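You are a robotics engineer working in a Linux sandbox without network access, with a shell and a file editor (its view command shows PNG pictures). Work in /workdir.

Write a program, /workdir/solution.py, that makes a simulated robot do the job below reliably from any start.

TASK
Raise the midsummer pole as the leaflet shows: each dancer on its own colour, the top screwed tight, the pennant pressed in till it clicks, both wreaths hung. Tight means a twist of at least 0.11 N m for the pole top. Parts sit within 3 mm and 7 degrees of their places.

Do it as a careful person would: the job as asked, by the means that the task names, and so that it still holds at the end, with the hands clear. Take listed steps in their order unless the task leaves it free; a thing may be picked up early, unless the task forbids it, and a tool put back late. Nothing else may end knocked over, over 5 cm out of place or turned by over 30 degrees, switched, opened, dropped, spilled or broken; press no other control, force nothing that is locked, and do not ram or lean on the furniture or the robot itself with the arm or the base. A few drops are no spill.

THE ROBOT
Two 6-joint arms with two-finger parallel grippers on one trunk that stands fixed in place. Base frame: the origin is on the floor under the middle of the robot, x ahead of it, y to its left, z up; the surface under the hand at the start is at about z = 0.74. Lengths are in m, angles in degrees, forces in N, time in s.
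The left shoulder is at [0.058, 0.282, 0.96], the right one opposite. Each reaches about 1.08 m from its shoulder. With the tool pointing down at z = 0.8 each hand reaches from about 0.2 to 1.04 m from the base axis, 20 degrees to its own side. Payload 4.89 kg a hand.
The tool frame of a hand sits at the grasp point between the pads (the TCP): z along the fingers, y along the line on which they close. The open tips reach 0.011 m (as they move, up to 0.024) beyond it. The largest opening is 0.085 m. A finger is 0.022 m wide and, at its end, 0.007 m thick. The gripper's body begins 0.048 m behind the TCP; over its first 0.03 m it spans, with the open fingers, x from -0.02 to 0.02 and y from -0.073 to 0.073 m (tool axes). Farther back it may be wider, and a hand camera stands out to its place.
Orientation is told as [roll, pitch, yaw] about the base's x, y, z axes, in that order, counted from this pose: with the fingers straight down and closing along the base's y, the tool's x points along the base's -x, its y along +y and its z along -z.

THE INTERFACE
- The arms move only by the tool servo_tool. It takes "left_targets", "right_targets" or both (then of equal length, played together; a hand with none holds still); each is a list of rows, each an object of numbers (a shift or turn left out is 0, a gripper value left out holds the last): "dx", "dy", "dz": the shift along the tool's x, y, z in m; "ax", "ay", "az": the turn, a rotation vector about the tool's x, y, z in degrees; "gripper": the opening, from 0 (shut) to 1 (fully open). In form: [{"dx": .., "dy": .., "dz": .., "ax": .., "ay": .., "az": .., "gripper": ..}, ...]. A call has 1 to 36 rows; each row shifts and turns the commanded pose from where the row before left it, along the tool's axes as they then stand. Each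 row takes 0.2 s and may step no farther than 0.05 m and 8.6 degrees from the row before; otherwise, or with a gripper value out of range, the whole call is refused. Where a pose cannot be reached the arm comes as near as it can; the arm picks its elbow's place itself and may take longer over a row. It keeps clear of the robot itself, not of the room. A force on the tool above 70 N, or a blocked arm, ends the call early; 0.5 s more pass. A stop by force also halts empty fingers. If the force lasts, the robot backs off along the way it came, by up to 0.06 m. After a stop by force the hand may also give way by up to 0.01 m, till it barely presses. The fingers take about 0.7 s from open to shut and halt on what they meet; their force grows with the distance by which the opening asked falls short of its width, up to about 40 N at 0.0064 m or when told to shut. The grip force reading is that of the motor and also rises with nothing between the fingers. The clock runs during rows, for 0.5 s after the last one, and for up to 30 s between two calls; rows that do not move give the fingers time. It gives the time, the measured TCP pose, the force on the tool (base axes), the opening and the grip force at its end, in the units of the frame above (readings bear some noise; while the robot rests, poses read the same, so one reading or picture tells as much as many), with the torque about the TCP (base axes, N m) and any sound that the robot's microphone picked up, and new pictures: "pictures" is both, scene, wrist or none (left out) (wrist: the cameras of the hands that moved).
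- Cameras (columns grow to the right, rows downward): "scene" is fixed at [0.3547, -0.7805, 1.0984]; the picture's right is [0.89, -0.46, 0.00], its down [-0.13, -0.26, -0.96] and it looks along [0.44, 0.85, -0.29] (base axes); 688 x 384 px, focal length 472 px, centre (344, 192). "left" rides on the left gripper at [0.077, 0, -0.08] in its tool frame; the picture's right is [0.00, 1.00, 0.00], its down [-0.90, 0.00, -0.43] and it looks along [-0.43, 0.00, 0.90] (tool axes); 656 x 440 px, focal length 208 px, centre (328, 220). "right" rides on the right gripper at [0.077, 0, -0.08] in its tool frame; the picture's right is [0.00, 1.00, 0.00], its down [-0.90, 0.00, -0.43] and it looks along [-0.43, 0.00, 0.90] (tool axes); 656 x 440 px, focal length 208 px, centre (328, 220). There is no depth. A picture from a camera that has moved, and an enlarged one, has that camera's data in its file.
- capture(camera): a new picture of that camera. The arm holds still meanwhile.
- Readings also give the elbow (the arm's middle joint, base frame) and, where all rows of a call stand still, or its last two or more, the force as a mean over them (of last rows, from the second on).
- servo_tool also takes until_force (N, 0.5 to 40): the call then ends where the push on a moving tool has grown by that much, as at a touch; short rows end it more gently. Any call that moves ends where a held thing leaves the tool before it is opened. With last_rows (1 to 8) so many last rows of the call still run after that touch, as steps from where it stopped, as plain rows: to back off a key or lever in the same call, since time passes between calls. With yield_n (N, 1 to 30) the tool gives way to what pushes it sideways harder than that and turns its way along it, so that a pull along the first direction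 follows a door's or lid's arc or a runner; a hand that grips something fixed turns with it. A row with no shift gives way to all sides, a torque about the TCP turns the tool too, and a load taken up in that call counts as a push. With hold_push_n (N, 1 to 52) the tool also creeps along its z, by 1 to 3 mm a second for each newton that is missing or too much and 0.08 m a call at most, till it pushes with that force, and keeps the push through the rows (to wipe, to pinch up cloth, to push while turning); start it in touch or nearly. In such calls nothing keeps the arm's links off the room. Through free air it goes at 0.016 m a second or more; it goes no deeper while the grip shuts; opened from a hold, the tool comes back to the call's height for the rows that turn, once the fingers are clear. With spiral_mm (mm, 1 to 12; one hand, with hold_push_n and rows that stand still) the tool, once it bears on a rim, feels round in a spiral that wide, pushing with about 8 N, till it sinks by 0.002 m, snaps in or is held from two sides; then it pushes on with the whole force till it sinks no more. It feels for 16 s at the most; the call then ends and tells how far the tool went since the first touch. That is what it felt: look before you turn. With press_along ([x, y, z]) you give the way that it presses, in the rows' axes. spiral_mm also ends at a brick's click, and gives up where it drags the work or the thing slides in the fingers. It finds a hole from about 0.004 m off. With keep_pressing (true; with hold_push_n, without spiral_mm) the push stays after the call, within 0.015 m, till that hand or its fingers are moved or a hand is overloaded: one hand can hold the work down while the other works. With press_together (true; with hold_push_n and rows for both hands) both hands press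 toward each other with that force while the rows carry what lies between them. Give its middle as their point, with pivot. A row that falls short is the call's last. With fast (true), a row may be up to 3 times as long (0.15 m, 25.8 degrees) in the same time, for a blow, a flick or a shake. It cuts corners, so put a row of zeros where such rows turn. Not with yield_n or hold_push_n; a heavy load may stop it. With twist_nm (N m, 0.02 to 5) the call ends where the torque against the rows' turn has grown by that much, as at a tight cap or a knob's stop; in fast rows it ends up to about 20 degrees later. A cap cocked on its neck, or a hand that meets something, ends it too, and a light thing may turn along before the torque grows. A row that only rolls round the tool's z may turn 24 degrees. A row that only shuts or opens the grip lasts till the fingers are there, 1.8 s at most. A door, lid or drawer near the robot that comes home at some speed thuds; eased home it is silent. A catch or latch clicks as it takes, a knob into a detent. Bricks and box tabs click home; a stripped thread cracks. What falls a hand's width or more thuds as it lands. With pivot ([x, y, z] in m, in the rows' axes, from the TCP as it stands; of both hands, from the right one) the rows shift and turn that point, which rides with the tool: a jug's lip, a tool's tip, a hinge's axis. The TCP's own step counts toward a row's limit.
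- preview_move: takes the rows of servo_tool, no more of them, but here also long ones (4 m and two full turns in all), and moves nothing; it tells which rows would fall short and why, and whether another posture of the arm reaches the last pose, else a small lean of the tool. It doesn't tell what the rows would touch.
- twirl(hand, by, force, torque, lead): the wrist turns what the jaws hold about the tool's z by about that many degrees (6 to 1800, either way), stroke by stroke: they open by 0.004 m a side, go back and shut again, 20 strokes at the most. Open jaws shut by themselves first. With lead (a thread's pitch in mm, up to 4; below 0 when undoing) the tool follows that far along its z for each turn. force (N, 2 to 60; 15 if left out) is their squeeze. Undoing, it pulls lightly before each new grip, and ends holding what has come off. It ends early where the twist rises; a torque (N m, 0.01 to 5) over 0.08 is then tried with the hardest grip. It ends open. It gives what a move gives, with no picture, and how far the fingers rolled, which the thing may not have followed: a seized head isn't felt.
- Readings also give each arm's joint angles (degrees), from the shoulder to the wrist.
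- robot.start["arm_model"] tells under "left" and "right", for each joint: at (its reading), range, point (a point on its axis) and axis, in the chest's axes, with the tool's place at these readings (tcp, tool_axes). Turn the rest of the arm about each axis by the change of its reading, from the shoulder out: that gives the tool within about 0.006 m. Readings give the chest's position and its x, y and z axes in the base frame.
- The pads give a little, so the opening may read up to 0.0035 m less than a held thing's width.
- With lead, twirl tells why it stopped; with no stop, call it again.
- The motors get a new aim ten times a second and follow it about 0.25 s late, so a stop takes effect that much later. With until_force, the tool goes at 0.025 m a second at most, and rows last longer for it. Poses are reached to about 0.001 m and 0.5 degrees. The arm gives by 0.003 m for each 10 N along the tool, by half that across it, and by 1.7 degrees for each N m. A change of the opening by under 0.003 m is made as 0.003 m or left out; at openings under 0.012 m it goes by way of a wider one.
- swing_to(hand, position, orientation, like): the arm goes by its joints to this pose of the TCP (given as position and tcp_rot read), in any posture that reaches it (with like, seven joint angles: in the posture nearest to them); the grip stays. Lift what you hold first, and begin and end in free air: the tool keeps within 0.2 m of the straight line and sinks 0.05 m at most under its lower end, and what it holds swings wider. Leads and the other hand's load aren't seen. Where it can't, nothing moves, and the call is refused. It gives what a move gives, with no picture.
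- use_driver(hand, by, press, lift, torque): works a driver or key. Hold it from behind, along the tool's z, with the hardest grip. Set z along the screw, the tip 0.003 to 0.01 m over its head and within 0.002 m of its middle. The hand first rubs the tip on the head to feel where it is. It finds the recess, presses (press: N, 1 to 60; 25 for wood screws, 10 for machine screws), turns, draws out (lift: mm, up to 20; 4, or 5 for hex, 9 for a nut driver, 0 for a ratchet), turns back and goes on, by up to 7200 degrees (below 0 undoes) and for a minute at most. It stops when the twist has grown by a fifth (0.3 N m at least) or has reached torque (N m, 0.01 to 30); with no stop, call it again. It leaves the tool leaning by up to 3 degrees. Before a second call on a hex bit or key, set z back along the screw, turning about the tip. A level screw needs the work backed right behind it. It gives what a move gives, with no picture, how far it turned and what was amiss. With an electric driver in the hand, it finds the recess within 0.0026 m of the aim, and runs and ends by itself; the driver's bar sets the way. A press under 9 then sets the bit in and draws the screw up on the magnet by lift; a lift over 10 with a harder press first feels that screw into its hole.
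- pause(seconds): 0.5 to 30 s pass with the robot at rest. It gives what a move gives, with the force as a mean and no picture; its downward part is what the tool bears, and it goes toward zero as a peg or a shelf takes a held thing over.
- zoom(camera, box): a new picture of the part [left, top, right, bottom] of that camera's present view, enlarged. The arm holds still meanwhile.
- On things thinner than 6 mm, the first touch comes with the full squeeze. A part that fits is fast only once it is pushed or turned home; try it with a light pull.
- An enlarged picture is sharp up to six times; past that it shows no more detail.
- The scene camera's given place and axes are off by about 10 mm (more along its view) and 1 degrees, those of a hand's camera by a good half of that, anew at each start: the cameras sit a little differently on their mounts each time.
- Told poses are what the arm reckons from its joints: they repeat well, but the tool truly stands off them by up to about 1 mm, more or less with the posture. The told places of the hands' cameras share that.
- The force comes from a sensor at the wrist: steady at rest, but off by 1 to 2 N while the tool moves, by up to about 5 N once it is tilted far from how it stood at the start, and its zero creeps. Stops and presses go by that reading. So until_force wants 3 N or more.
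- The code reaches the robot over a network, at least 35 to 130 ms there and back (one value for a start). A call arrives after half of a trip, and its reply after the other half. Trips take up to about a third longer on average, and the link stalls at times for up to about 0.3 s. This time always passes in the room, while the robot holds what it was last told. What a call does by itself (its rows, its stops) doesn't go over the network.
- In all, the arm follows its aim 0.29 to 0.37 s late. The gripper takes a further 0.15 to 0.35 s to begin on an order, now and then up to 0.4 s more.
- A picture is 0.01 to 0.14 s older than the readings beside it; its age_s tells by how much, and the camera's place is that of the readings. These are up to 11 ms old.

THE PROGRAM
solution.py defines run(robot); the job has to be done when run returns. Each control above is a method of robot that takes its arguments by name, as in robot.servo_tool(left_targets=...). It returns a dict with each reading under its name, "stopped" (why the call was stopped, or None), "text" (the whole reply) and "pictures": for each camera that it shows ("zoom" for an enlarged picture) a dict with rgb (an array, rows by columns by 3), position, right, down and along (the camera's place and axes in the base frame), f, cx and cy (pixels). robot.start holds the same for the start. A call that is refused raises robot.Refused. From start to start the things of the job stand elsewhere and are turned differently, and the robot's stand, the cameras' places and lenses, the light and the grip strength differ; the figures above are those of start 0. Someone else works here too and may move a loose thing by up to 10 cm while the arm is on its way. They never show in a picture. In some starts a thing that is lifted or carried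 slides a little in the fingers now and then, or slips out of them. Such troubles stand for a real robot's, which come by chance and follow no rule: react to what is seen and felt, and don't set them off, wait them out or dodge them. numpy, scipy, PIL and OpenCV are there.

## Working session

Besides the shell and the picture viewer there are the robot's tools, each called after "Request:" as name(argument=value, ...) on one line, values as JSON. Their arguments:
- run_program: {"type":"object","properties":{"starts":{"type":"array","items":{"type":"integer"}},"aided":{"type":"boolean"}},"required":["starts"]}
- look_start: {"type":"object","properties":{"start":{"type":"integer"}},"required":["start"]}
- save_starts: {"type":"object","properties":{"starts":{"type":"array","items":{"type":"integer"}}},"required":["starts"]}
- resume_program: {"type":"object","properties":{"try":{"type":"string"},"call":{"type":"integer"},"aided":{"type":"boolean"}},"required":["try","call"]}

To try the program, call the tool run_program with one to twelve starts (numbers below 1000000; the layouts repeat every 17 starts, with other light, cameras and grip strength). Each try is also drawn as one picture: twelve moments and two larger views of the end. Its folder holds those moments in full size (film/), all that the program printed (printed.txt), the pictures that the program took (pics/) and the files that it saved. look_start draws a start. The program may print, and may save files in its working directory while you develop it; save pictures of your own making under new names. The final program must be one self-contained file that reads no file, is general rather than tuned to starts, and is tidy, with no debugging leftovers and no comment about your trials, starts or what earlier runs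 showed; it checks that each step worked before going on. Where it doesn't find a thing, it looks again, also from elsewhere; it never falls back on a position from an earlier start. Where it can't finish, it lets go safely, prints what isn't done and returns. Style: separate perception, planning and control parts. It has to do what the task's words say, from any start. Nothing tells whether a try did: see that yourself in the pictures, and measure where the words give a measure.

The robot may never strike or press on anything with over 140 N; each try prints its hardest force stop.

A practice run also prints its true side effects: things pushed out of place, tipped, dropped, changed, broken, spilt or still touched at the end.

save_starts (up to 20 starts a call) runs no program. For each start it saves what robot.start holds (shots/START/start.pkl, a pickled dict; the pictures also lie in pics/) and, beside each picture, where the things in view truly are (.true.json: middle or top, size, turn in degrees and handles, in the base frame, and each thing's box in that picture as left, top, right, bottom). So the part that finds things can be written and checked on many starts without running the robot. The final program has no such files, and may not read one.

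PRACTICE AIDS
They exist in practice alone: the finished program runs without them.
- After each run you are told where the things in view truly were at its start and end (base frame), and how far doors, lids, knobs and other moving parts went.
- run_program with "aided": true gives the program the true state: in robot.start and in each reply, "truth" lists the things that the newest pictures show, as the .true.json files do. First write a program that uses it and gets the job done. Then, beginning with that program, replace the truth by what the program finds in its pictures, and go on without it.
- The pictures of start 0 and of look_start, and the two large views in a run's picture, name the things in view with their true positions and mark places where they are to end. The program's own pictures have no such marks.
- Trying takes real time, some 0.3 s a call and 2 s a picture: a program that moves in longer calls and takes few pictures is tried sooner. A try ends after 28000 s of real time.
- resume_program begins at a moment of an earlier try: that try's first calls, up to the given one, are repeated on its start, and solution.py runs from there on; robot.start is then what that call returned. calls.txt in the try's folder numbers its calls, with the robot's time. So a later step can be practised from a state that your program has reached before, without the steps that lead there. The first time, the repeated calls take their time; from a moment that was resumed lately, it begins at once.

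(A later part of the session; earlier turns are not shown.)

```bash
cd /workdir; for s in 9 10 13; do echo == $s; n=$(grep -n "pennant slipped" runs/025_start$s/trace.txt | head -1 | cut -d: -f1); sed -n "$n,\$p" runs/025_start$s/trace.txt | grep -E "drag|wipe|fit_in|set_aside|close pennant|-1[0-9.]*\] 4 0.002|seat pennant|snap|thud|MISHAP|crossbar_shift" | cut -c1-165; done
```

```text
== 9
 347  755.8         MISHAP the pennant slipped out of the fingers
 369  801.6     = close pennant off [1.3 -0.8 -0.5] tilt 89 true 90
 369  801.6   drag pennant drag(3.5 right [-20 -35 0] lean45)
 377  847.7     wipe [-20.0 -34.6 0.0] ->  at[707.8 -142.8 766.0] F[0.0 0.9 1.2] M[-0.14 0.06 -0.08] w0.0
 404  900.3     = close pennant off [1.4 -0.7 -0.5] tilt 89 true 90
 404  900.3   drag pennant drag(3.8 right [-50 -42 0] lean45)
 411  944.4     wipe [-49.8 -41.8 0.0] ->  at[674.4 -152.1 764.6] F[0.6 1.4 1.3] M[-0.19 0.15 -0.09] w0.0
 438  997.8     = close pennant off [1.7 -0.2 -0.4] tilt 89 true 90
 438  997.8   drag pennant drag(4.8 right [-45 -78 0] lean30)
 445 1045.5     wipe [-45.0 -77.9 0.0] ->  at[684.4 -185.0 765.2] F[-0.7 0.0 1.3] M[-0.03 -0.03 -0.01] w0.0
 471 1099.8     = close pennant off [1.5 -1.1 -0.5] tilt 89 true 90
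 471 1099.8   drag pennant drag(7.8 right [-33 -56 0] lean30)
 478 1145.2     wipe [-32.5 -56.3 0.0] ->  at[693.7 -163.3 765.3] F[0.7 2.0 3.3] M[0.00 -0.01 -0.02] w0.0
 503 1196.8     = close pennant off [0.8 0.0 -0.5] tilt 89 true 90
 503 1196.8 set_aside pennant carry(7.1 right w6 c3.0 tilt90 sp16 goal[685 -219 742])
 521 1258.2 fit_in pennant carry(3.7 right w6 c3.0 tilt90 sp16 goal[752 -3 963])
 531 1284.5     = close pennant off [0.5 -2.0 -0.4] tilt 89 true 90
 531 1284.5 fit_in pennant carry(3.7 right w6 c3.0 tilt90 sp16 goal[752 -3 963])
 549 1322.5     feel [-0.0 -0.0 -13.5] 4 0.002 -> 1 at[737.3 -17.8 988.7] F[0.6 3.2 3.2] M[-0.18 0.20 -0.28] w6.0
 552 1326.5   ~ seat pennant sup 0.68/0.72 sc 0.67 at [752.7 -1.8 968.6] d [1.3 1.5 -0.0] [-0.0 -0.0 -1.6]
 552 1326.5 fit_in pennant carry(0.8 left w6 c0.0 tilt0 sp16 goal[751 -3 963])
 574 1367.6     feel [-0.0 -0.0 -17.0] 4 0.002 -> 1 at[751.6 -3.0 1015.1] F[0.7 0.2 2.0] M[-0.03 0.09 -0.01] w6.0
 577 1372.0   ~ seat pennant sup 0.99/0.97 sc 0.92 at [751.5 -2.7 968.7] d [-0.3 0.1 0.0] [0.0 -0.1 -0.0]
 585 1390.3   feel [-0.0 -0.0 -16.0] 4 0.002 -> 1 at[751.9 -3.3 1055.1] F[0.1 -0.3 1.1] M[0.02 -0.03 0.03] w0.0
 590 1395.8     !! ['heard: snap']
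 593 1399.1   ~ seat pennant sup 0.58/0.57 sc 0.94 at [752.7 -2.1 962.7] d [1.0 0.8 0.0] [-0.2 0.5 -0.1]
 593 1399.1 fit_in left wreath carry(0.6 left w56 c0.0 tilt86 sp16 goal[751 69 882])
 615 1440.3     crossbar_shift left [34.4 -999.4 -1.3] -> -0.0007086 
 618 1443.3     crossbar_shift left [34.4 -999.4 -1.3] -> -0.0006837 
 622 1449.4 fit_in right wreath carry(1.8 left w56 c1.0 tilt76 sp16 goal[754 -75 882])
 643 1489.1     crossbar_shift left [-32.2 999.5 3.1] -> 2.803e-05 
 646 1492.3     crossbar_shift left [-32.2 999.5 3.1] -> -0.0003603 
== 10
 339  724.1         MISHAP the pennant slipped out of the fingers
 362  769.5     = close pennant off [-1.5 -0.4 -2.0] tilt 89 true 90
 362  769.5 fit_in pennant carry(3.5 right w6 c3.0 tilt90 sp16 goal[751 1 961])
 382  822.2     feel [-0.0 0.1 -13.5] 4 0.002 -> 1 at[734.9 -13.3 987.1] F[0.2 -1.2 3.9] M[-0.25 0.41 0.08] w6.0
 386  827.3   ~ seat pennant sup 0.21/0.22 sc 0.46 at [749.1 0.2 967.1] d [-1.3 -0.1 0.0] [0.1 -0.1 -0.0]
 386  827.3 fit_in pennant carry(0.8 left w6 c0.0 tilt0 sp16 goal[750 0 961])
 405  864.1     feel [-0.1 0.1 -17.0] 4 0.002 -> 1 at[751.5 -1.3 1014.2] F[-0.2 -0.4 0.6] M[0.06 -0.01 0.01] w6.0
 409  869.1   ~ seat pennant sup 0.98/0.98 sc 0.92 at [751.4 -0.3 967.2] d [0.3 -0.0 -0.0] [-0.4 -0.1 0.0]
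 421  891.4   feel [-0.0 -0.0 -16.0] 4 0.002 -> 1 at[752.0 -0.1 1053.2] F[0.7 -0.9 1.2] M[0.14 0.09 -0.01] w0.0
 426  896.8     !! ['heard: snap']
 429  900.1   ~ seat pennant sup 0.60/0.58 sc 0.94 at [752.6 1.2 961.2] d [0.9 0.9 0.0] [-0.2 0.4 -0.0]
 429  900.1 fit_in left wreath carry(2.1 left w56 c0.0 tilt86 sp16 goal[751 72 879])
 453  942.8     crossbar_shift left [25.4 -999.7 1.5] -> 7.247e-05 
 456  945.8     crossbar_shift left [25.4 -999.7 1.5] -> 0.0002098 
 460  951.9 fit_in right wreath carry(1.4 left w56 c1.0 tilt76 sp16 goal[751 -72 879])
 482  989.6     crossbar_shift left [-28.0 999.6 0.3] -> -0.0003846 
 485  992.7     crossbar_shift left [-28.0 999.6 0.3] -> -0.0004778 
== 13
 323  715.1         MISHAP the pennant slipped out of the fingers
 349  768.6     = close pennant off [-0.5 -1.0 0.3] tilt 89 true 90
 349  768.6 fit_in pennant carry(4.7 right w6 c3.0 tilt90 sp16 goal[719 1 963])
 368  805.3     feel [-0.0 -0.0 -13.5] 4 0.002 -> 1 at[705.4 -12.5 994.0] F[-0.9 0.1 3.6] M[-0.21 0.21 -0.09] w6.1
 377  817.2     feel [-0.0 -0.0 -13.5] 4 0.002 -> 1 at[704.9 -13.3 994.3] F[-1.7 0.6 2.9] M[-0.17 0.15 -0.23] w6.1
 386  829.1     feel [-0.1 0.0 -13.5] 4 0.002 -> 1 at[705.9 -11.5 994.3] F[-1.4 0.3 3.0] M[-0.17 0.16 -0.16] w6.1
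 395  842.4     feel [-0.1 -0.0 -13.5] 4 0.002 -> 1 at[706.2 -11.6 994.4] F[-1.7 0.6 2.9] M[-0.17 0.16 -0.22] w6.1
 405  855.2     feel [-0.1 -0.0 -13.5] 4 0.002 -> 1 at[704.3 -10.8 994.6] F[-1.5 -0.3 2.9] M[-0.14 0.11 -0.11] w6.1
 411  863.6     feel [-0.1 -0.0 -13.5] 4 0.002 -> 1 at[706.2 -13.2 994.5] F[-1.8 0.8 3.0] M[-0.18 0.15 -0.26] w6.1
 420  876.0     feel [-0.1 -0.0 -13.5] 4 0.002 -> 1 at[703.5 -13.6 989.1] F[-1.3 -0.3 2.8] M[-0.16 0.13 -0.08] w6.1
 423  880.1   ~ seat pennant sup 0.42/0.38 sc 0.45 at [718.0 -1.7 969.4] d [-0.6 -1.1 0.0] [-0.2 -0.4 0.2]
 423  880.1 fit_in pennant carry(0.4 left w6 c0.0 tilt0 sp16 goal[719 -1 963])
 444  919.9     feel [-0.0 -0.1 -17.0] 4 0.002 -> 1 at[719.5 0.3 1015.7] F[0.4 0.4 1.6] M[-0.05 0.04 0.04] w6.1
 447  924.0   ~ seat pennant sup 0.86/0.88 sc 0.92 at [719.8 -0.5 969.4] d [0.3 0.1 -0.0] [0.5 -0.1 0.3]
 453  935.8   feel [-0.0 -0.0 -16.0] 4 0.002 -> 1 at[720.3 -0.6 1055.6] F[0.3 0.5 1.0] M[-0.10 0.05 0.01] w0.0
 458  941.5     !! ['heard: snap']
 461  945.0   ~ seat pennant sup 0.66/0.66 sc 0.93 at [721.2 -1.2 963.4] d [1.0 -0.6 0.0] [0.1 0.5 0.1]
 461  945.0 fit_in left wreath carry(1.0 left w56 c0.0 tilt86 sp16 goal[724 72 882])
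 485  988.3     crossbar_shift left [-56.4 -998.4 -0.9] -> 0.0002186 
 488  991.4     crossbar_shift left [-56.4 -998.4 -0.9] -> -0.000111 
 492  997.7 fit_in right wreath carry(0.3 left w56 c0.0 tilt86 sp16 goal[715 -72 882])
 501 1021.4       !! ['heard: thud', 'stopped in row 12 (left hand): the held thing left the tool; the commanded pose is now the measured one']
 503 1024.8       MISHAP the right wreath slipped out of the fingers
 525 1071.5 fit_in right wreath carry(2.2 left w56 c1.0 tilt76 sp16 goal[715 -72 882])
 547 1121.7     crossbar_shift left [57.6 998.3 0.3] -> 1.818e-05 
 550 1124.8     crossbar_shift left [57.6 998.3 0.3] -> -0.0003901 
```

```bash
cd /workdir && ls && cat build.sh && wc -l src/*.py
```

```text
build.sh
dev.py
dev_tail.py
dropstat.py
ds.py
ed.py
kin.py
lv.py
mock.py
mont.py
pd.py
pd2.py
pf.py
pics
pl.py
runs
shots
solution.py
src
src_015
src_017
src_018
src_019
src_021
src_022
src_025
start0
stress_tail.py
t1.py
t10.py
t11.py
t12.py
t13.py
t14.py
t15.py
t16.py
t17.py
t18.py
t19.py
t2.py
t20.py
t21.py
t21b.py
t21c.py
t22.py
t23.py
t24.py
t25.py
t26.py
t27.py
t28.py
t29.py
t3.py
t30.py
t31.py
t32.py
t33.py
t34.py
t35.py
t36.py
t37.py
t38.py
t39.py
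t4.py
t40.py
t5.py
t6.py
t7.py
t8.py
t9.py
tmp
tp.py
tq.py
truth.py
vf.py
x1.py
x2.py
xb.sh
xlib.py
xsee.py
#!/bin/bash
# build.sh [dev|stress]: concatenates the sources into solution.py
cd /workdir
cat src/a_geometry.py src/a2_arm.py src/b_mesh.py src/c_parts.py src/c2_table.py src/d_vision.py src/d2_sight.py src/e_plan.py src/f_control.py src/g_job.py > solution.py
[ -n "$1" ] && cat dev_tail.py >> solution.py
[ "$1" = stress ] && cat stress_tail.py >> solution.py
python -c "import solution" && (python -m pyflakes solution.py 2>/dev/null | head; true)
    61 src/a2_arm.py
   112 src/a_geometry.py
    98 src/b_mesh.py
   210 src/c2_table.py
   117 src/c_parts.py
   252 src/d2_sight.py
   391 src/d_vision.py
   577 src/e_plan.py
   153 src/f_control.py
   674 src/g_job.py
  2645 total
```

```bash
cd /workdir && cat src/g_job.py
```

```text
# =============================================================================
# THE JOB
# =============================================================================
TABLE_BOX = (138, 15, 518, 270)     # the part of a hand's picture that shows the table from an outlook
OUTLOOKS = [("right", 0.70, -0.33, 0), ("right", 0.70, -0.07, 0), ("left", 0.70, 0.19, 0), ("left", 0.70, 0.47, 0)]
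FURTHER_OUTLOOKS = [("right", 0.80, -0.45, 50), ("right", 0.78, 0.08, -50), ("left", 0.78, 0.0, 50),
                    ("left", 0.82, 0.30, 0), ("left", 0.80, 0.62, -50)]
PLAIN = 0.65                        # the share of a part's outline that a close look finds, if it lies as believed
SAG = 0.013                         # room under a carried part, in case it slides in the fingers
LEAD, TWIST = 0.00125, 0.18         # the thread's lead, and the twist to which the top is tightened (N m)
# Offsets, in steps of its play, for a part that will not go in: along the line of sight, and across it.
RETRIES = [(0, 0), (-1, 0), (1, 0), (0, 0), (0, 1), (0, -1), (-2, 0), (2, 0), (-1, 1), (1, -1), (1, 1), (-1, -1)]
LAST_TOUCHES = {**{name: f"turning the {name} outward" for name in DANCERS},
                "top": "tightening the top", "pennant": "pressing the pennant home"}
MOST_STEPS, MOST_MISHAPS = 120, 15


class Job:
    """Sees, plans and acts, step by step, and checks each step."""

    def __init__(self, robot):
        readings = dict(robot.start)
        self.robot = robot
        self.hands = {side: Hand(robot, side, readings) for side in SIDES}
        self.eyes = {side: Eye(robot, self.hands[side]) for side in SIDES}
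        self.scene = Scene()
        self.site = None            # where the foot is to stand
        self.attempt = None         # the grip that is being tried
        self.origin = None          # the grip by which the held part was taken, and the pose from which
        self.surveyed = False
        self.inspected = {}         # the pose at which each part was last inspected

    # ----- getting about

    def travel(self, hand, goal, scene=None):
        """Takes a hand to a pose through free air, once the other one is out of the way."""
        scene = scene or self.scene
        other = self.hands[other_side(hand.side)]
        for mover, there in ((other, scene.stays[other.side]), (hand, goal)):
            if gap(mover.aim, there)[0] > 0.01 or mover is hand:
                load = None
                if mover.holds:
                    load = apply(mover.held, PARTS[mover.holds].model.cloud[::3])
                    load = np.vstack([load] + [load[::2] - SAG * tool[2, :3] for tool in (mover.aim, there)])
                legs = scene.room(mover.side).route(mover.aim, there, mover.opening, load)
                if legs is None:
                    raise Mishap(f"the {mover.side} arm finds no free way")
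                mover.follow(legs)

    # ----- looking

    def survey(self, outlooks):
        """Pictures of the table from above: enlarged ones, and whole ones."""
        near, wide = [], []
        for side, x, y, yaw in outlooks:
            tool = outlook(self.scene, side, x, y, yaw)
            if tool is not None:
                self.travel(self.hands[side], tool)
                near.append(self.eyes[side].view(TABLE_BOX))
                wide.append(self.eyes[side].view())
        return near, wide

    def calibrate(self, side):
        """Works out a camera's mount by looking at the foot from all sides, well above all that is not yet known."""
        hand, eye, scene = self.hands[side], self.eyes[side], self.scene
        aloft, sightings = scene.copy(), []
        aloft.table += 0.215
        for tool in calibration_poses(aloft, side):
            self.travel(hand, tool, aloft)
            view = eye.view_of("foot", scene.frames["foot"], 0.03)
            found = find(screened([view], scene, "foot"), scene, "foot", around(scene.frames["foot"][:3, 3], 0.09))
            found = found and fit_part([view], "foot", found.frame, (0.015, 0.015, 0.015, 2, 2, 2), COARSE)
            if found and found.support > 0.4:
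                sightings.append((view.tool, inverse(view.camera) @ found.frame))
        height_spread = 0.0002 if self.eyes[other_side(side)].calibrated else 0.003
        solved = calibrate(side, sightings, scene.frames["foot"], height_spread)
        if solved is None:
            raise Mishap("the pictures of the foot do not agree")
        eye.mount, hand.errors, scene.frames["foot"] = solved
        eye.calibrated, hand.aim = True, corrected(side, hand.aim, hand.errors)
        scene.table = scene.frames["foot"][2, 3]

    def take_stock(self):
        """Looks over the table, and finds each thing that is not where it was believed to be."""
        scene = self.scene
        near, wide = self.survey(OUTLOOKS)
        if not all(eye.calibrated for eye in self.eyes.values()):
            scene.frames.clear()
            if self.seek(["leaflet", "foot"], near, wide).count("foot"):
                self.seek(["foot"], *self.survey(FURTHER_OUTLOOKS))
            for side in SIDES:
                if "foot" in scene.frames and not self.eyes[side].calibrated:
                    self.calibrate(side)
                    for view in (view for view in near + wide if view.side == side):
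                        view.camera = corrected(side, view.tool, self.hands[side].errors) @ self.eyes[side].mount
            scene.frames.clear()
        else:
            self.forget_moved(near)
        if set(self.seek(SEARCH_ORDER, near, wide)) - set(FIXTURES):
            self.surveyed = True
            more_near, more_wide = self.survey(FURTHER_OUTLOOKS)
            for name in self.seek(SEARCH_ORDER, near + more_near, wide + more_wide):
                if name == "foot" or name in ORDER and not self.inspect(name, scene.frames["foot"][:3, 3], 0.11):
                    raise Mishap(f"the {name} is nowhere to be seen")
        self.surveyed = True

    def inspect(self, name, place, distance):
        """Looks from near by, and from several sides, for a part within that distance of a place.

        Notes just how it lies, and tells whether it was found."""
        scene, views = self.scene, []
        side, tools = close_viewpoints(scene, place)
        for tool in tools:
            self.travel(self.hands[side], tool)
            views.append(self.eyes[side].view_round([place], distance))
        scene.forget(name)
        self.note_seated([name], views)
        if views and name not in scene.frames:
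            found = find_anyhow(screened(views, scene), scene, name, around(place, distance))
            if merit_of(found) > SURE:
                scene.frames[name] = self.inspected[name] = found.frame
        return name in scene.frames

    def make_sure(self, name):
        """Inspects a part whose pose is in doubt."""
        scene, model = self.scene, PARTS[name].model
        place, scene.vague = apply(scene.frames[name], model.centre), scene.vague - {name}
        if not self.inspect(name, place, model.radius + 0.035):
            scene.mirages.append((name, place))
            raise Mishap(f"the {name} is not where it seemed to be")

    def forget_moved(self, views):
        """Gives up the places of loose parts that are gone from them, and of fitted ones that are seen elsewhere."""
        scene = self.scene
        if "foot" in scene.frames:
            found = find(screened(views, scene, "foot", *scene.fitted), scene, "foot",
                         around(scene.frames["foot"][:3, 3], 0.2))
            if found:
                scene.move_foot(found.frame)
        for name in ORDER:
            if name in scene.frames and looks_gone(views, scene, name):
                if name not in scene.fitted or merit_of(find_anywhere(views, scene, name, True)) > 1.2:
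                    scene.forget(name)

    def seek(self, names, near, wide):
        """Finds those of the things whose places are not known; gives the names of those still missing."""
        scene = self.scene
        for name in names:
            if name not in scene.frames:
                found = find_anywhere(wide if name == "leaflet" else near, scene, name, fallen=self.surveyed)
                if found:
                    scene.frames[name] = found.frame
                    if name in ORDER and (self.surveyed or merit_of(found) < SURE):
                        scene.vague = scene.vague | {name}
            if name == "foot" and name in scene.frames:
                self.note_seated([other for other in ORDER if other in names], near)
        left, right = WREATHS
        if left in scene.frames and right in scene.frames and not {left, right} & set(scene.fitted):
            scene.frames[right], scene.frames[left] = sorted((scene.frames[left], scene.frames[right]),
                                                             key=lambda frame: frame[1, 3])
        return [name for name in names if name not in scene.frames]

    def note_seated(self, names, views):
        scene = self.scene
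        for name in names:
            found = views and name not in scene.frames and scene.has_seat(name) and find_seated(views, scene, name)
            if found:
                scene.note_in_seat(name, found.frame)

    def look_at(self, hand, name, spread, frame=None):
        """A close look at a thing that is not in the hand. Gives its Fit, or None if it isn't there."""
        frame = self.scene.frames[name] if frame is None else frame
        view = self.eyes[hand.side].view_of(name, frame)
        spread = KEYED if name == "pole" and frame[2, 2] > 0.9 else spread
        found = fit_nearby(screened([view], self.scene, name), name, frame, spread)
        found.facing = facing_of(view, found.frame) if name in DANCERS else None
        return found if merit_of(found) > SEEN else None

    def look_again(self, hand, name):
        """Notes just where a loose part lies; tells False if that has to be gone into further."""
        scene, found = self.scene, self.look_at(hand, name, ON_LEVEL)
        if found is None:
            scene.forget(name)
            raise Mishap(f"the {name} is not where it was")
        scene.frames[name] = PARTS[name].squared(found.frame)
        if found.support < PLAIN and not scene.in_rack(name) and not scene.near_seat(name, found.frame):
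            if name not in self.inspected or gap(self.inspected[name], found.frame)[0] > 0.006:
                scene.vague = scene.vague | {name}
        return name not in scene.vague

    def look_at_foot(self, hand):
        """Notes how the foot has shifted, if it is in sight."""
        frame = self.scene.frames["foot"]
        views = screened([self.eyes[hand.side].view_of("foot", frame)], self.scene, "foot")
        found = fit_part(views, "foot", frame, ON_LEVEL, COARSE)
        if merit_of(found) > 1.2:
            self.scene.move_foot(found.frame)
        elif hand.aim[2, 2] < -0.7 and resemblance(views, PARTS["foot"].model, frame) < 0.75:
            raise Mishap("the foot is not where it was")

    def look_at_parent(self, hand, name):
        """Notes how the part stands on which this one belongs."""
        parent = PARTS[name].parent
        if parent == "foot":
            return self.look_at_foot(hand)
        found = self.look_at(hand, parent, SHAKEN if name in WREATHS else IN_SEAT)
        if name in WREATHS and not (found and found.proof > 0.5):
            raise Mishap("the crossbar is not where it was")
        if found:
            self.scene.frames[parent] = found.frame

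    def look_at_face(self, hand, name, rolls):
        """Looks down on a fitted dancer at one roll of the wrist after another; gives its heading, or None."""
        for roll in sorted(set(rolls), key=lambda roll: abs(roll - hand.roll)):
            hand.roll_by(roll - hand.roll, 20)
            found = self.look_at(hand, name, IN_SEAT)
            if found is None:
                raise Mishap(f"the {name} is not in its place")
            self.scene.frames[name] = PARTS[name].squared(pose(found.frame[:3, 3]))
            if found.facing is not None:
                return found.facing
        return None

    def crossbar_shift(self, hand, way):
        """How much farther along that way the crossbar is seen than before; inf if it isn't seen."""
        found = self.look_at(hand, "crossbar", SHAKEN)
        return (found.frame - self.scene.frames["crossbar"])[:3, 3] @ way if found and found.proof > 0.45 else np.inf

    def look_in_hand(self, hand, grip):
        """Notes how the held part sits in the fingers."""
        frame = hand.tool @ hand.held
        view = self.eyes[hand.side].view_of(hand.holds, frame)
        found = pose_in_hand(view, hand.holds, frame, grip.point)
        if found.support > 0.4:
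            hand.held = inverse(view.tool) @ found.frame

    # ----- taking and putting

    def grasp(self, hand, name, carry):
        """Shuts the fingers on a thing. Tells False, having touched nothing, if it needs a new plan."""
        scene, grip = self.scene, carry.grip
        planned, back, wide = scene.frames[name], stand_off(name, grip), grip.width + carry.spare
        self.attempt = attempt_of(name, hand.side, grip)
        self.travel(hand, backed(planned @ grip.tool, back))
        hand.open(wide)
        if name == "foot" or name in scene.fitted:
            self.look_at_foot(hand)
        if name in scene.fitted:
            found = self.look_at(hand, name, IN_SEAT)
            scene.frames[name] = found.frame if found else scene.frames[name]
        elif name != "foot" and not self.look_again(hand, name):
            return False
        if gap(scene.frames[name], planned)[0] > 0.006 or gap(scene.frames[name], planned)[1] > 8:
            return False
        tool = scene.frames[name] @ grip.tool
        hand.move(backed(tool, back))
        self.reach_in(hand, tool, back, wide)
        if name == "pennant" and planned[2, 2] < 0.5:
            hand.feel(-0.006 * Z, 3, 0.001)     # so thin a mast is only caught with the tips right on the ground
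        hand.shut()
        if abs(hand.opening - grip.width) > 0.004:
            raise Mishap(f"the fingers missed the {name}")
        return True

    def reach_in(self, hand, tool, back, wide):
        """Feels the open fingers forward to the pose."""
        hand.way_out = wide, back
        if hand.feel(back * tool[:3, 2], 5):
            short = gap(hand.tool, tool)[0]
            if short > 0.003:
                hand.way_out = wide, back - short
                raise Mishap("the fingers met something on their way")
            hand.move(backed(hand.aim, 0.001), 0.25)

    def lift(self, hand, name, grip):
        frame = self.scene.frames[name]
        hand.holds, hand.held, self.origin = name, inverse(hand.tool) @ frame, (grip, frame)
        hand.way_out = grip.width + 0.008, stand_off(name, grip)
        self.scene.forget(name)
        if hand.feel(lift_for(name) * Z, 12):
            hand.rest()
            raise Mishap(f"the {name} is stuck")
< truncated lines 285-376 >
...f.scene
        if self.grasp(hand, "pole" if "pole" in scene.fitted else "foot", carry):
            start = scene.frames["foot"]
            tool = inverse(start) @ shifted(hand.aim, 0.0005 * Z)
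            hand.follow([[between(start, carry.goal, share) @ tool for share in np.linspace(0, 1, 9)]], 0.3)
            scene.move_foot(carry.goal)
            hand.let_go()
            self.look_at_foot(hand)

    def seating(self, hand, planned):
        """The tool's pose, near the planned one, at which the held part sits in its place; and the way in."""
        (seats, way), any_spin = self.scene.seats(hand.holds), sideways(hand.holds, planned)
        return PARTS[hand.holds].nearest(planned @ hand.held, seats[0], any_spin) @ inverse(hand.held), way

    def insert(self, hand, grip, planned):
        """Brings the held part before its place, lines it up by sight, and feels it in."""
        name, taken = hand.holds, hand.held
        entry, stiff = PARTS[name].entry, PARTS[name].stiff + 0.0035 * sideways(name, planned)
        tool, way = self.seating(hand, planned)
        self.travel(hand, shifted(tool, -hover_for(name) * way))
        self.look_in_hand(hand, grip)
        self.look_at_foot(hand)
        tool, way = self.seating(hand, planned)
        if gap(tool, planned)[0] > 0.025 or gap(tool, planned)[1] > 15:
            if putting_cost(self.scene.room(hand.side, PARTS[name].parent), name, tool, way,
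                            grip._replace(tool=np.eye(4)), hover_for(name)) == np.inf:
                raise Mishap(f"the {name} cannot be put in as it is held")
        if name == "crossbar":
            aside = -np.sign(tool[0, 1]) * 0.028 * tool[:3, 1]
            hand.move(shifted(tool, aside - (entry + 0.014) * way))
            self.look_at_parent(hand, name)
        for count, offset in enumerate(RETRIES):
            hand.move(shifted(self.seating(hand, planned)[0], -(entry + 0.014) * way))
            if count % 4 == 3:
                hand.held = taken
            self.look_in_hand(hand, grip)
            if name != "crossbar":
                self.look_at_parent(hand, name)
            tool, way = self.seating(hand, planned)
            sight = (tool @ hand.held)[:3, 3] + EYE * Z * (name in WREATHS) - (tool @ CAMERA)[:3, 3]
            tool = shifted(tool, axes_from(way, sight)[:, [1, 0]] @ offset * PARTS[name].play - stiff * way)
            spiral = name != "pennant" and (name != "top" or count % 4 == 3)
            if (self.slip_on(hand, tool, way, entry) if name in WREATHS
                    else self.feel_in(hand, tool, way, entry - stiff, spiral)):
                return
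        hand.move(shifted(tool, -hover_for(name) * way), 0.25)
        raise Mishap(f"the {name} does not go in")

    def fit_in(self, name, carry):
        """Takes a part to its place, and checks that it sits there."""
        hand, part, grip, scene = self.hands[carry.side], PARTS[name], carry.grip, self.scene
        if not self.grasp(hand, name, carry):
            return
        self.lift(hand, name, grip)
        self.insert(hand, grip, carry.goal @ grip.tool)
        frame = hand.tool @ hand.held
        hand.let_go()
        if part.parent == "foot":
            self.look_at_foot(hand)
        seat = part.nearest(frame, scene.seats(name)[0][0], name == "pennant")
        seat = shifted(seat, (part.stiff - 0.003 * (name in WREATHS)) * Z)
        found = self.look_at(hand, name, ANYHOW if name in WREATHS else IN_SEAT, seat)
        if found is None:
            raise Mishap(f"the {name} is not in its place")
        scene.frames[name] = part.squared(found.frame)
        if gap(found.frame, seat)[0] < 0.006 and not sideways(name, hand.aim):
            scene.note_in_seat(name, found.frame)

    # ----- the last touches

    def turn_dancer(self, name):
        """Turns a fitted dancer on its peg till it looks outward."""
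        scene = self.scene
        handy = min(SIDES, key=lambda side: gap(self.hands[side].aim, scene.frames[name])[0])
        turning = best_turning(scene, name, handy)
        if not (turning and self.face_outward(name, *turning)):
            print(f"The {name} may not look outward.")
        scene.finished.add(name)

    def face_outward(self, name, side, low, high):
        """Looks and turns by turns, with the wrist's roll between low and high; tells whether it succeeded."""
        scene, hand, grip = self.scene, self.hands[side], TURN_GRIP
        back, wide = stand_off(name, grip), grip.width + 0.008
        over = backed(scene.frames[name] @ grip.tool, back)
        outward = heading(scene.frames[name][:3, 3] - scene.frames["foot"][:3, 3])
        front = heading(rolled(side, over, 0)[:3, 0]) - outward
        rolls = [np.clip(wrap(front + aside), low, high) for aside in (0, 120, -120)]
        self.travel(hand, rolled(side, over, min(rolls, key=lambda roll: abs(roll - hand.roll))))
        for _ in range(4):
            facing = self.look_at_face(hand, name, rolls)
            if facing is None or abs(wrap(facing - outward)) < 3.5:
                return facing is not None
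            angle = np.clip(wrap(facing - outward), low - high, high - low)
            first = np.clip(rolls[0] - angle, max(low, low - angle), min(high, high - angle))
            hand.open(wide)
            hand.roll_by(first - hand.roll, 20)
            tool = rolled(side, scene.frames[name] @ grip.tool, first)
            hand.move(backed(tool, back))
            self.reach_in(hand, tool, back, wide)
            hand.shut()
            hand.roll_by(angle, 12)
            hand.let_go()
        return False

    def press_home(self, hand):
        """Pushes down, harder step by step, till there is a click or the push is firm; tells whether it clicked."""
        start, unloaded = hand.aim, hand.read("wrist_force")[2]
        for depth in np.arange(0.002, 0.021, 0.002):
            hand.play([shifted(start, -depth * Z)] * 2)
            if hand.heard("snap", "click"):
                return True
            if hand.read("wrist_force")[2] - unloaded > 34:
                break
        return False

    def press_pennant(self):
        """Presses the pennant home with the shut fingers."""
        scene = self.scene
        knob = apply(scene.frames["pennant"], (0, 0, PENNANT_HEIGHT))
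        side, tool = best_press(scene, knob + (tip_reach(0) + 0.02) * Z)
        hand = self.hands[side]
        self.travel(hand, shifted(tool, 0.03 * Z))
        found = self.look_at(hand, "top", IN_SEAT)
        if found is None:
            raise Mishap("the top is not on the pole")
        hand.shut()
        seat = pose(apply(found.frame, (0, 0, TOP_HEIGHT - SOCKET)), scene.frames["pennant"][:3, :3])
        home = pose(seat[:3, 3] + (PENNANT_HEIGHT + tip_reach(0)) * Z, tool[:3, :3])
        hand.trim(shifted(home, 0.012 * Z))
        hand.way_out = 0.0, 0.045
        if not hand.feel(-0.016 * Z, 4, 0.002):
            scene.forget("pennant")
            raise Mishap("the pennant is not in the top")
        pressed = self.press_home(hand) or hand.tool[2, 3] - home[2, 3] < 0.002
        hand.let_go()
        if not pressed or self.look_at(hand, "pennant", IN_SEAT, seat) is None:
            raise Mishap("the pennant does not go home")
        scene.frames["pennant"] = seat
        scene.finished.add("pennant")

    def nip_up(self, hand, axis, idle):
        """Turns the top on in small steps; tells whether it has then been twisted tight."""
        twists = []
        while len(twists) < 8 and hand.roll < 165:
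            hand.roll_by(5, 2.5)
            twists.append(hand.read("moment") @ axis - idle)
            if len(twists) > 1 and min(twists[-2:]) > TWIST:
                return True
        return len(twists) > 5 and np.mean(twists[-4:]) > 0.75 * TWIST

    def screw_down(self, hand, place, axis, wide):
        """Turns the top, stroke by stroke, till it is tight. If that comes too soon, it is eased back once."""
        angle, eased_back = 0.0, False
        for _ in range(9):
            idle, first = hand.read("moment") @ axis, hand.roll
            hand.shut()
            if abs(hand.opening - SCREW_GRIP.width) > 0.004:
                raise Mishap("the fingers missed the top")
            seated = hand.roll_by(150 - hand.roll, 10, hold_push_n=3, twist_nm=0.06)
            tight = seated and self.nip_up(hand, axis, idle)
            if tight and angle < 300 and not eased_back:
                hand.roll_by(-160 - hand.roll, 10)
                tight, eased_back = False, True
            angle += hand.roll - first
            hand.open(wide)
            if tight:
                return
            hand.roll_by(-160 - hand.roll, 22)
            hand.trim(pose(place - min(THREAD_START, LEAD * angle / 360) * axis, axes_from(-axis, hand.aim[:3, 1])))
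        raise Mishap("the top does not get tight")

    def tighten(self):
        """Screws the top down with one hand while the other holds the pole."""
        scene = self.scene
        hold = best_screwing(scene)
        if hold is None:
            raise Mishap("the hands cannot reach the pole and its top")
        holder, hand = self.hands[hold.side], self.hands[other_side(hold.side)]
        if not self.grasp(holder, "pole", hold):
            return
        scene.stays[holder.side] = holder.aim
        back, wide = stand_off("top", SCREW_GRIP), SCREW_GRIP.width + 0.008
        self.travel(hand, rolled(hand.side, backed(scene.frames["top"] @ SCREW_GRIP.tool, back), -160))
        hand.open(wide)
        found = self.look_at(hand, "top", IN_SEAT)
        if found is None:
            raise Mishap("the top is not on the pole")
        place, axis = apply(found.frame, SCREW_GRIP.tool[:3, 3]), scene.frames["pole"][:3, 2]
        tool = pose(place, axes_from(-axis, hand.aim[:3, 1]))
        hand.trim(backed(tool, back))
        self.reach_in(hand, tool, back, wide)
        self.screw_down(hand, place, axis, wide)
        hand.let_go()
        holder.let_go()
        scene.stays[hand.side] = hand.aim
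        self.travel(holder, parked(holder.side))
        scene.stays = {side: parked(side) for side in SIDES}
        self.look_at_foot(hand)
        self.look_at_parent(hand, "left wreath")
        found = self.look_at(hand, "top", IN_SEAT, shifted(scene.frames["top"], -THREAD_START * axis))
        if found is None:
            raise Mishap("the top is not on the pole")
        scene.frames["top"] = PARTS["top"].squared(found.frame)
        scene.finished.add("top")

    # ----- the order of things

    def bring_foot(self):
        """Does one thing toward having the foot where both hands reach it; tells False if nothing is left to do."""
        scene = self.scene
        if self.site is not None:
            distance, angle = gap(scene.frames["foot"], self.site)
            if distance < 0.015 and angle < 10:
                return False
        site, blockers = plan_site(scene)
        if blockers and self.free_up(blockers[0], site[:3, 3]):
            return True
        carry = site is not None and not blockers and best_slide(scene, site)
        self.site = site if carry else scene.frames["foot"]
        if carry:
            self.slide_foot(carry)
        return True

    def advance(self):
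        """Does the next step of the leaflet, or what must be done to make it possible."""
        scene = self.scene
        if scene.vague:
            return self.make_sure(min(scene.vague))
        if self.bring_foot():
            return
        for name in LAST_TOUCHES:
            if name in scene.fitted and name not in scene.finished:
                return (self.turn_dancer(name) if name in DANCERS
                        else self.tighten() if name == "top" else self.press_pennant())
        waiting = [name for name in ORDER if name not in scene.fitted]
        dancers = [name for name in waiting if name in DANCERS]
        early = dancers or ([name for name in waiting if name != "pennant"] if waiting[0] == "pole" else waiting[:1])
        carries = {name: carry_home(scene, name, limit=7) for name in early}
        for name in early:
            aside = not carries[name] and carry_aside(scene, name)
            if aside:
                return self.set_aside(name, aside)
        options = [(carries.get(name) or carry_home(scene, name, limit=16), name) for name in dancers or waiting[:1]]
        carry, name = min(options, key=lambda option: option[0].cost if option[0] else np.inf)
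        if carry:
            self.fit_in(name, carry)
        elif not self.free_up(name):
            raise Mishap(f"no hand can bring the {name} to its place")

    def left_to_do(self):
        return (["fitting the " + name for name in ORDER if name not in self.scene.fitted]
                + [work for name, work in LAST_TOUCHES.items() if name not in self.scene.finished])

    def empty_hands(self):
        """Puts back what is held, and takes the fingers off everything."""
        scene = self.scene
        for hand in sorted(self.hands.values(), key=lambda hand: hand.aim[2, 2]):
            if hand.holds and self.origin:
                (grip, frame), self.origin = self.origin, None
                self.set_down(hand, grip, frame)
            if hand.holds:
                self.travel(hand, free_release(scene, hand.side, hand.holds, hand.aim, hand.held))
                hand.feel(-0.04 * Z, 3)
            if hand.way_out:
                hand.let_go()
        for side, hand in self.hands.items():
            if gap(scene.stays[side], parked(side))[0] > 0.01:
                scene.stays[other_side(side)] = self.hands[other_side(side)].aim
                self.travel(hand, parked(side))
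                break
        scene.stays = {side: parked(side) for side in SIDES}

    def carry_out(self):
        """Works through the leaflet. After a mishap, and at the end, it looks everything over anew."""
        mishaps, in_doubt, just_looked = 0, True, False
        for _ in range(MOST_STEPS):
            try:
                if mishaps >= MOST_MISHAPS or just_looked and not self.left_to_do():
                    self.empty_hands()
                    self.travel(self.hands["left"], parked("left"))
                    break
                just_looked = in_doubt or not self.left_to_do()
                if just_looked:
                    self.empty_hands()
                    self.take_stock()
                    in_doubt = False
                else:
                    self.advance()
            except (Mishap, self.robot.Refused) as mishap:
                print("Mishap:", mishap)
                self.scene.failures.append(self.attempt)
                mishaps, in_doubt, just_looked, self.attempt = mishaps + 1 + 2 * just_looked, True, False, None
                if mishaps > MOST_MISHAPS + 8:
                    break
        print("Not done: " + ", ".join(self.left_to_do()) if self.left_to_do() else "The pole stands.")


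def run(robot):
    Job(robot).carry_out()
```

```bash
cd /workdir && sed -n 283,380p src/g_job.py; grep -n "touch" src/e_plan.py
```

```text
            hand.rest()
            raise Mishap(f"the {name} is stuck")

    def feel_in(self, hand, tool, way, entry, spiral=True):
        """Feels the held part along the way till it bears, with the tool at that pose; tells whether it got there."""
        def short():
            return (tool[:3, 3] - hand.tool[:3, 3]) @ way

        hand.trim(shifted(tool, -(entry + 0.003) * way))
        bears = hand.feel((entry + 0.008) * way, 4, 0.002)
        for angle in (4, -8, 12, -16, 8) if hand.holds in ("pole", "crossbar") else ():
            if short() > 0.003:
                hand.waggle(way, (hand.tool @ hand.held)[:3, 3], angle)
        if short() > 0.003 and spiral:
            hand.spiral(way)
        if bears and short() <= 0.003:
            return True
        hand.move(shifted(hand.aim, -(entry + 0.014 - short()) * way), 0.25)
        return False

    def slip_on(self, hand, tool, way, entry):
        """Slips an eyelet over its pin, in two stages; tells whether it went on.

        The pole gives way to less force than can be felt, so it is watched."""
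        hand.trim(shifted(tool, -(entry + 0.003) * way))
        short = entry + 0.003
        for left in (entry - 0.008, 0.0):
            stopped = hand.feel((short - left) * way, 4, 0.002)
            hand.rest()
            shift = np.inf if stopped else self.crossbar_shift(hand, way)
            if shift > 0.002:
                hand.move(shifted(tool, -(entry + 0.014) * way), 0.15)
                return False
            short = (tool - hand.tool)[:3, 3] @ way + shift
        hand.move(shifted(hand.aim, short * way - 0.003 * Z), 0.25)
        return True

    def set_down(self, hand, grip, goal):
        """Puts the held part on the table, or into the rack."""
        name, planned = hand.holds, goal @ grip.tool
        part, racked = PARTS[name], name in ("pole", "pennant") and goal[2, 2] > 0.9
        self.travel(hand, shifted(planned, (0.025 + 0.019 * racked) * Z))
        self.look_in_hand(hand, grip)
        goal = part.nearest(planned @ hand.held, goal)
        if racked:
            if not self.feel_in(hand, goal @ inverse(hand.held), -Z, 0.019):
                raise Mishap(f"the {name} does not go back")
        else:
            hand.move(shifted(goal @ inverse(hand.held), 0.008 * Z))
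            hand.feel(-0.014 * Z, 3, 0.002)
        hand.let_go()
        found = self.look_at(hand, name, ON_LEVEL, goal)
        if found is None:
            raise Mishap(f"the {name} did not stay where it was put")
        self.scene.frames[name] = part.squared(found.frame)

    def set_aside(self, name, carry):
        """Moves a part to a handier place on the table."""
        hand = self.hands[carry.side]
        if self.grasp(hand, name, carry):
            self.lift(hand, name, carry.grip)
            self.set_down(hand, carry.grip, carry.goal)

    def drag(self, name, drag):
        """Drags a part into the open, with the shut finger tips pressed on it."""
        scene = self.scene
        hand, planned = self.hands[drag.side], scene.frames[name]
        scene.failures += [("drag", name), (name, drag.shift.tobytes())]
        self.travel(hand, backed(drag.tool, 0.05))
        hand.open(0.04)
        if self.look_again(hand, name) and gap(scene.frames[name], planned)[0] < 0.008:
            tool = shifted(drag.tool, apply(scene.frames[name], PARTS[name].touch) - apply(planned, PARTS[name].touch))
            hand.shut()
            hand.way_out = 0.0, 0.05
            hand.move(shifted(tool, 0.012 * Z))
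            hand.feel((scene.table + tip_reach(0) - 0.012 - tool[2, 3]) * Z, 3, 0.002)
            hand.wipe(drag.shift)
            hand.let_go()
            scene.forget(name)
            self.take_stock()

    def free_up(self, name, site=None):
        """Carries or drags an awkward part to a better place, or off the foot's site; tells False if it can't."""
        carry = carry_aside(self.scene, name, site, twice=site is None)
        drag = None if carry else best_drag(self.scene, name, site)
        if carry:
            self.set_aside(name, carry)
        elif drag:
            self.drag(name, drag)
        return bool(carry or drag)

    def slide_foot(self, carry):
        """Drags the foot to its site."""
        hand, scene = self.hands[carry.side], self.scene
        if self.grasp(hand, "pole" if "pole" in scene.fitted else "foot", carry):
            start = scene.frames["foot"]
            tool = inverse(start) @ shifted(hand.aim, 0.0005 * Z)
            hand.follow([[between(start, carry.goal, share) @ tool for share in np.linspace(0, 1, 9)]], 0.3)
45:        self.finished = set()       # those of them that have had their last touch: turned, tightened or pressed
167:        """How unwelcome a pose is for work: inf if it is out of reach or touches something."""
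405:    touch, cloud = apply(frame, part.touch), apply(frame, part.model.cloud)
406:    touch[2] = cloud[np.hypot(*(cloud - touch)[:, :2].T) < 0.011, 2].max(initial=touch[2])
413:            tool = pose(touch - rot @ (-0.011 * np.sign(rot[2, 0].round(6)), 0, tip_reach(0)), rot)
```

```bash
cd /workdir && ./build.sh && tail -5 solution.py && wc -l solution.py && grep -n "open(\|pickle\|truth\|stress" solution.py | head -20; diff -r src src_025 && echo same
```

```text
        print("Not done: " + ", ".join(self.left_to_do()) if self.left_to_do() else "The pole stands.")


def run(robot):
    Job(robot).carry_out()
2645 solution.py
1886:            self.open(0.014)
1954:    def open(self, width):
1964:        self.open(width)
2218:        hand.open(wide)
2323:        hand.open(0.04)
2441:            hand.open(wide)
2511:            hand.open(wide)
2530:        hand.open(wide)
same
```

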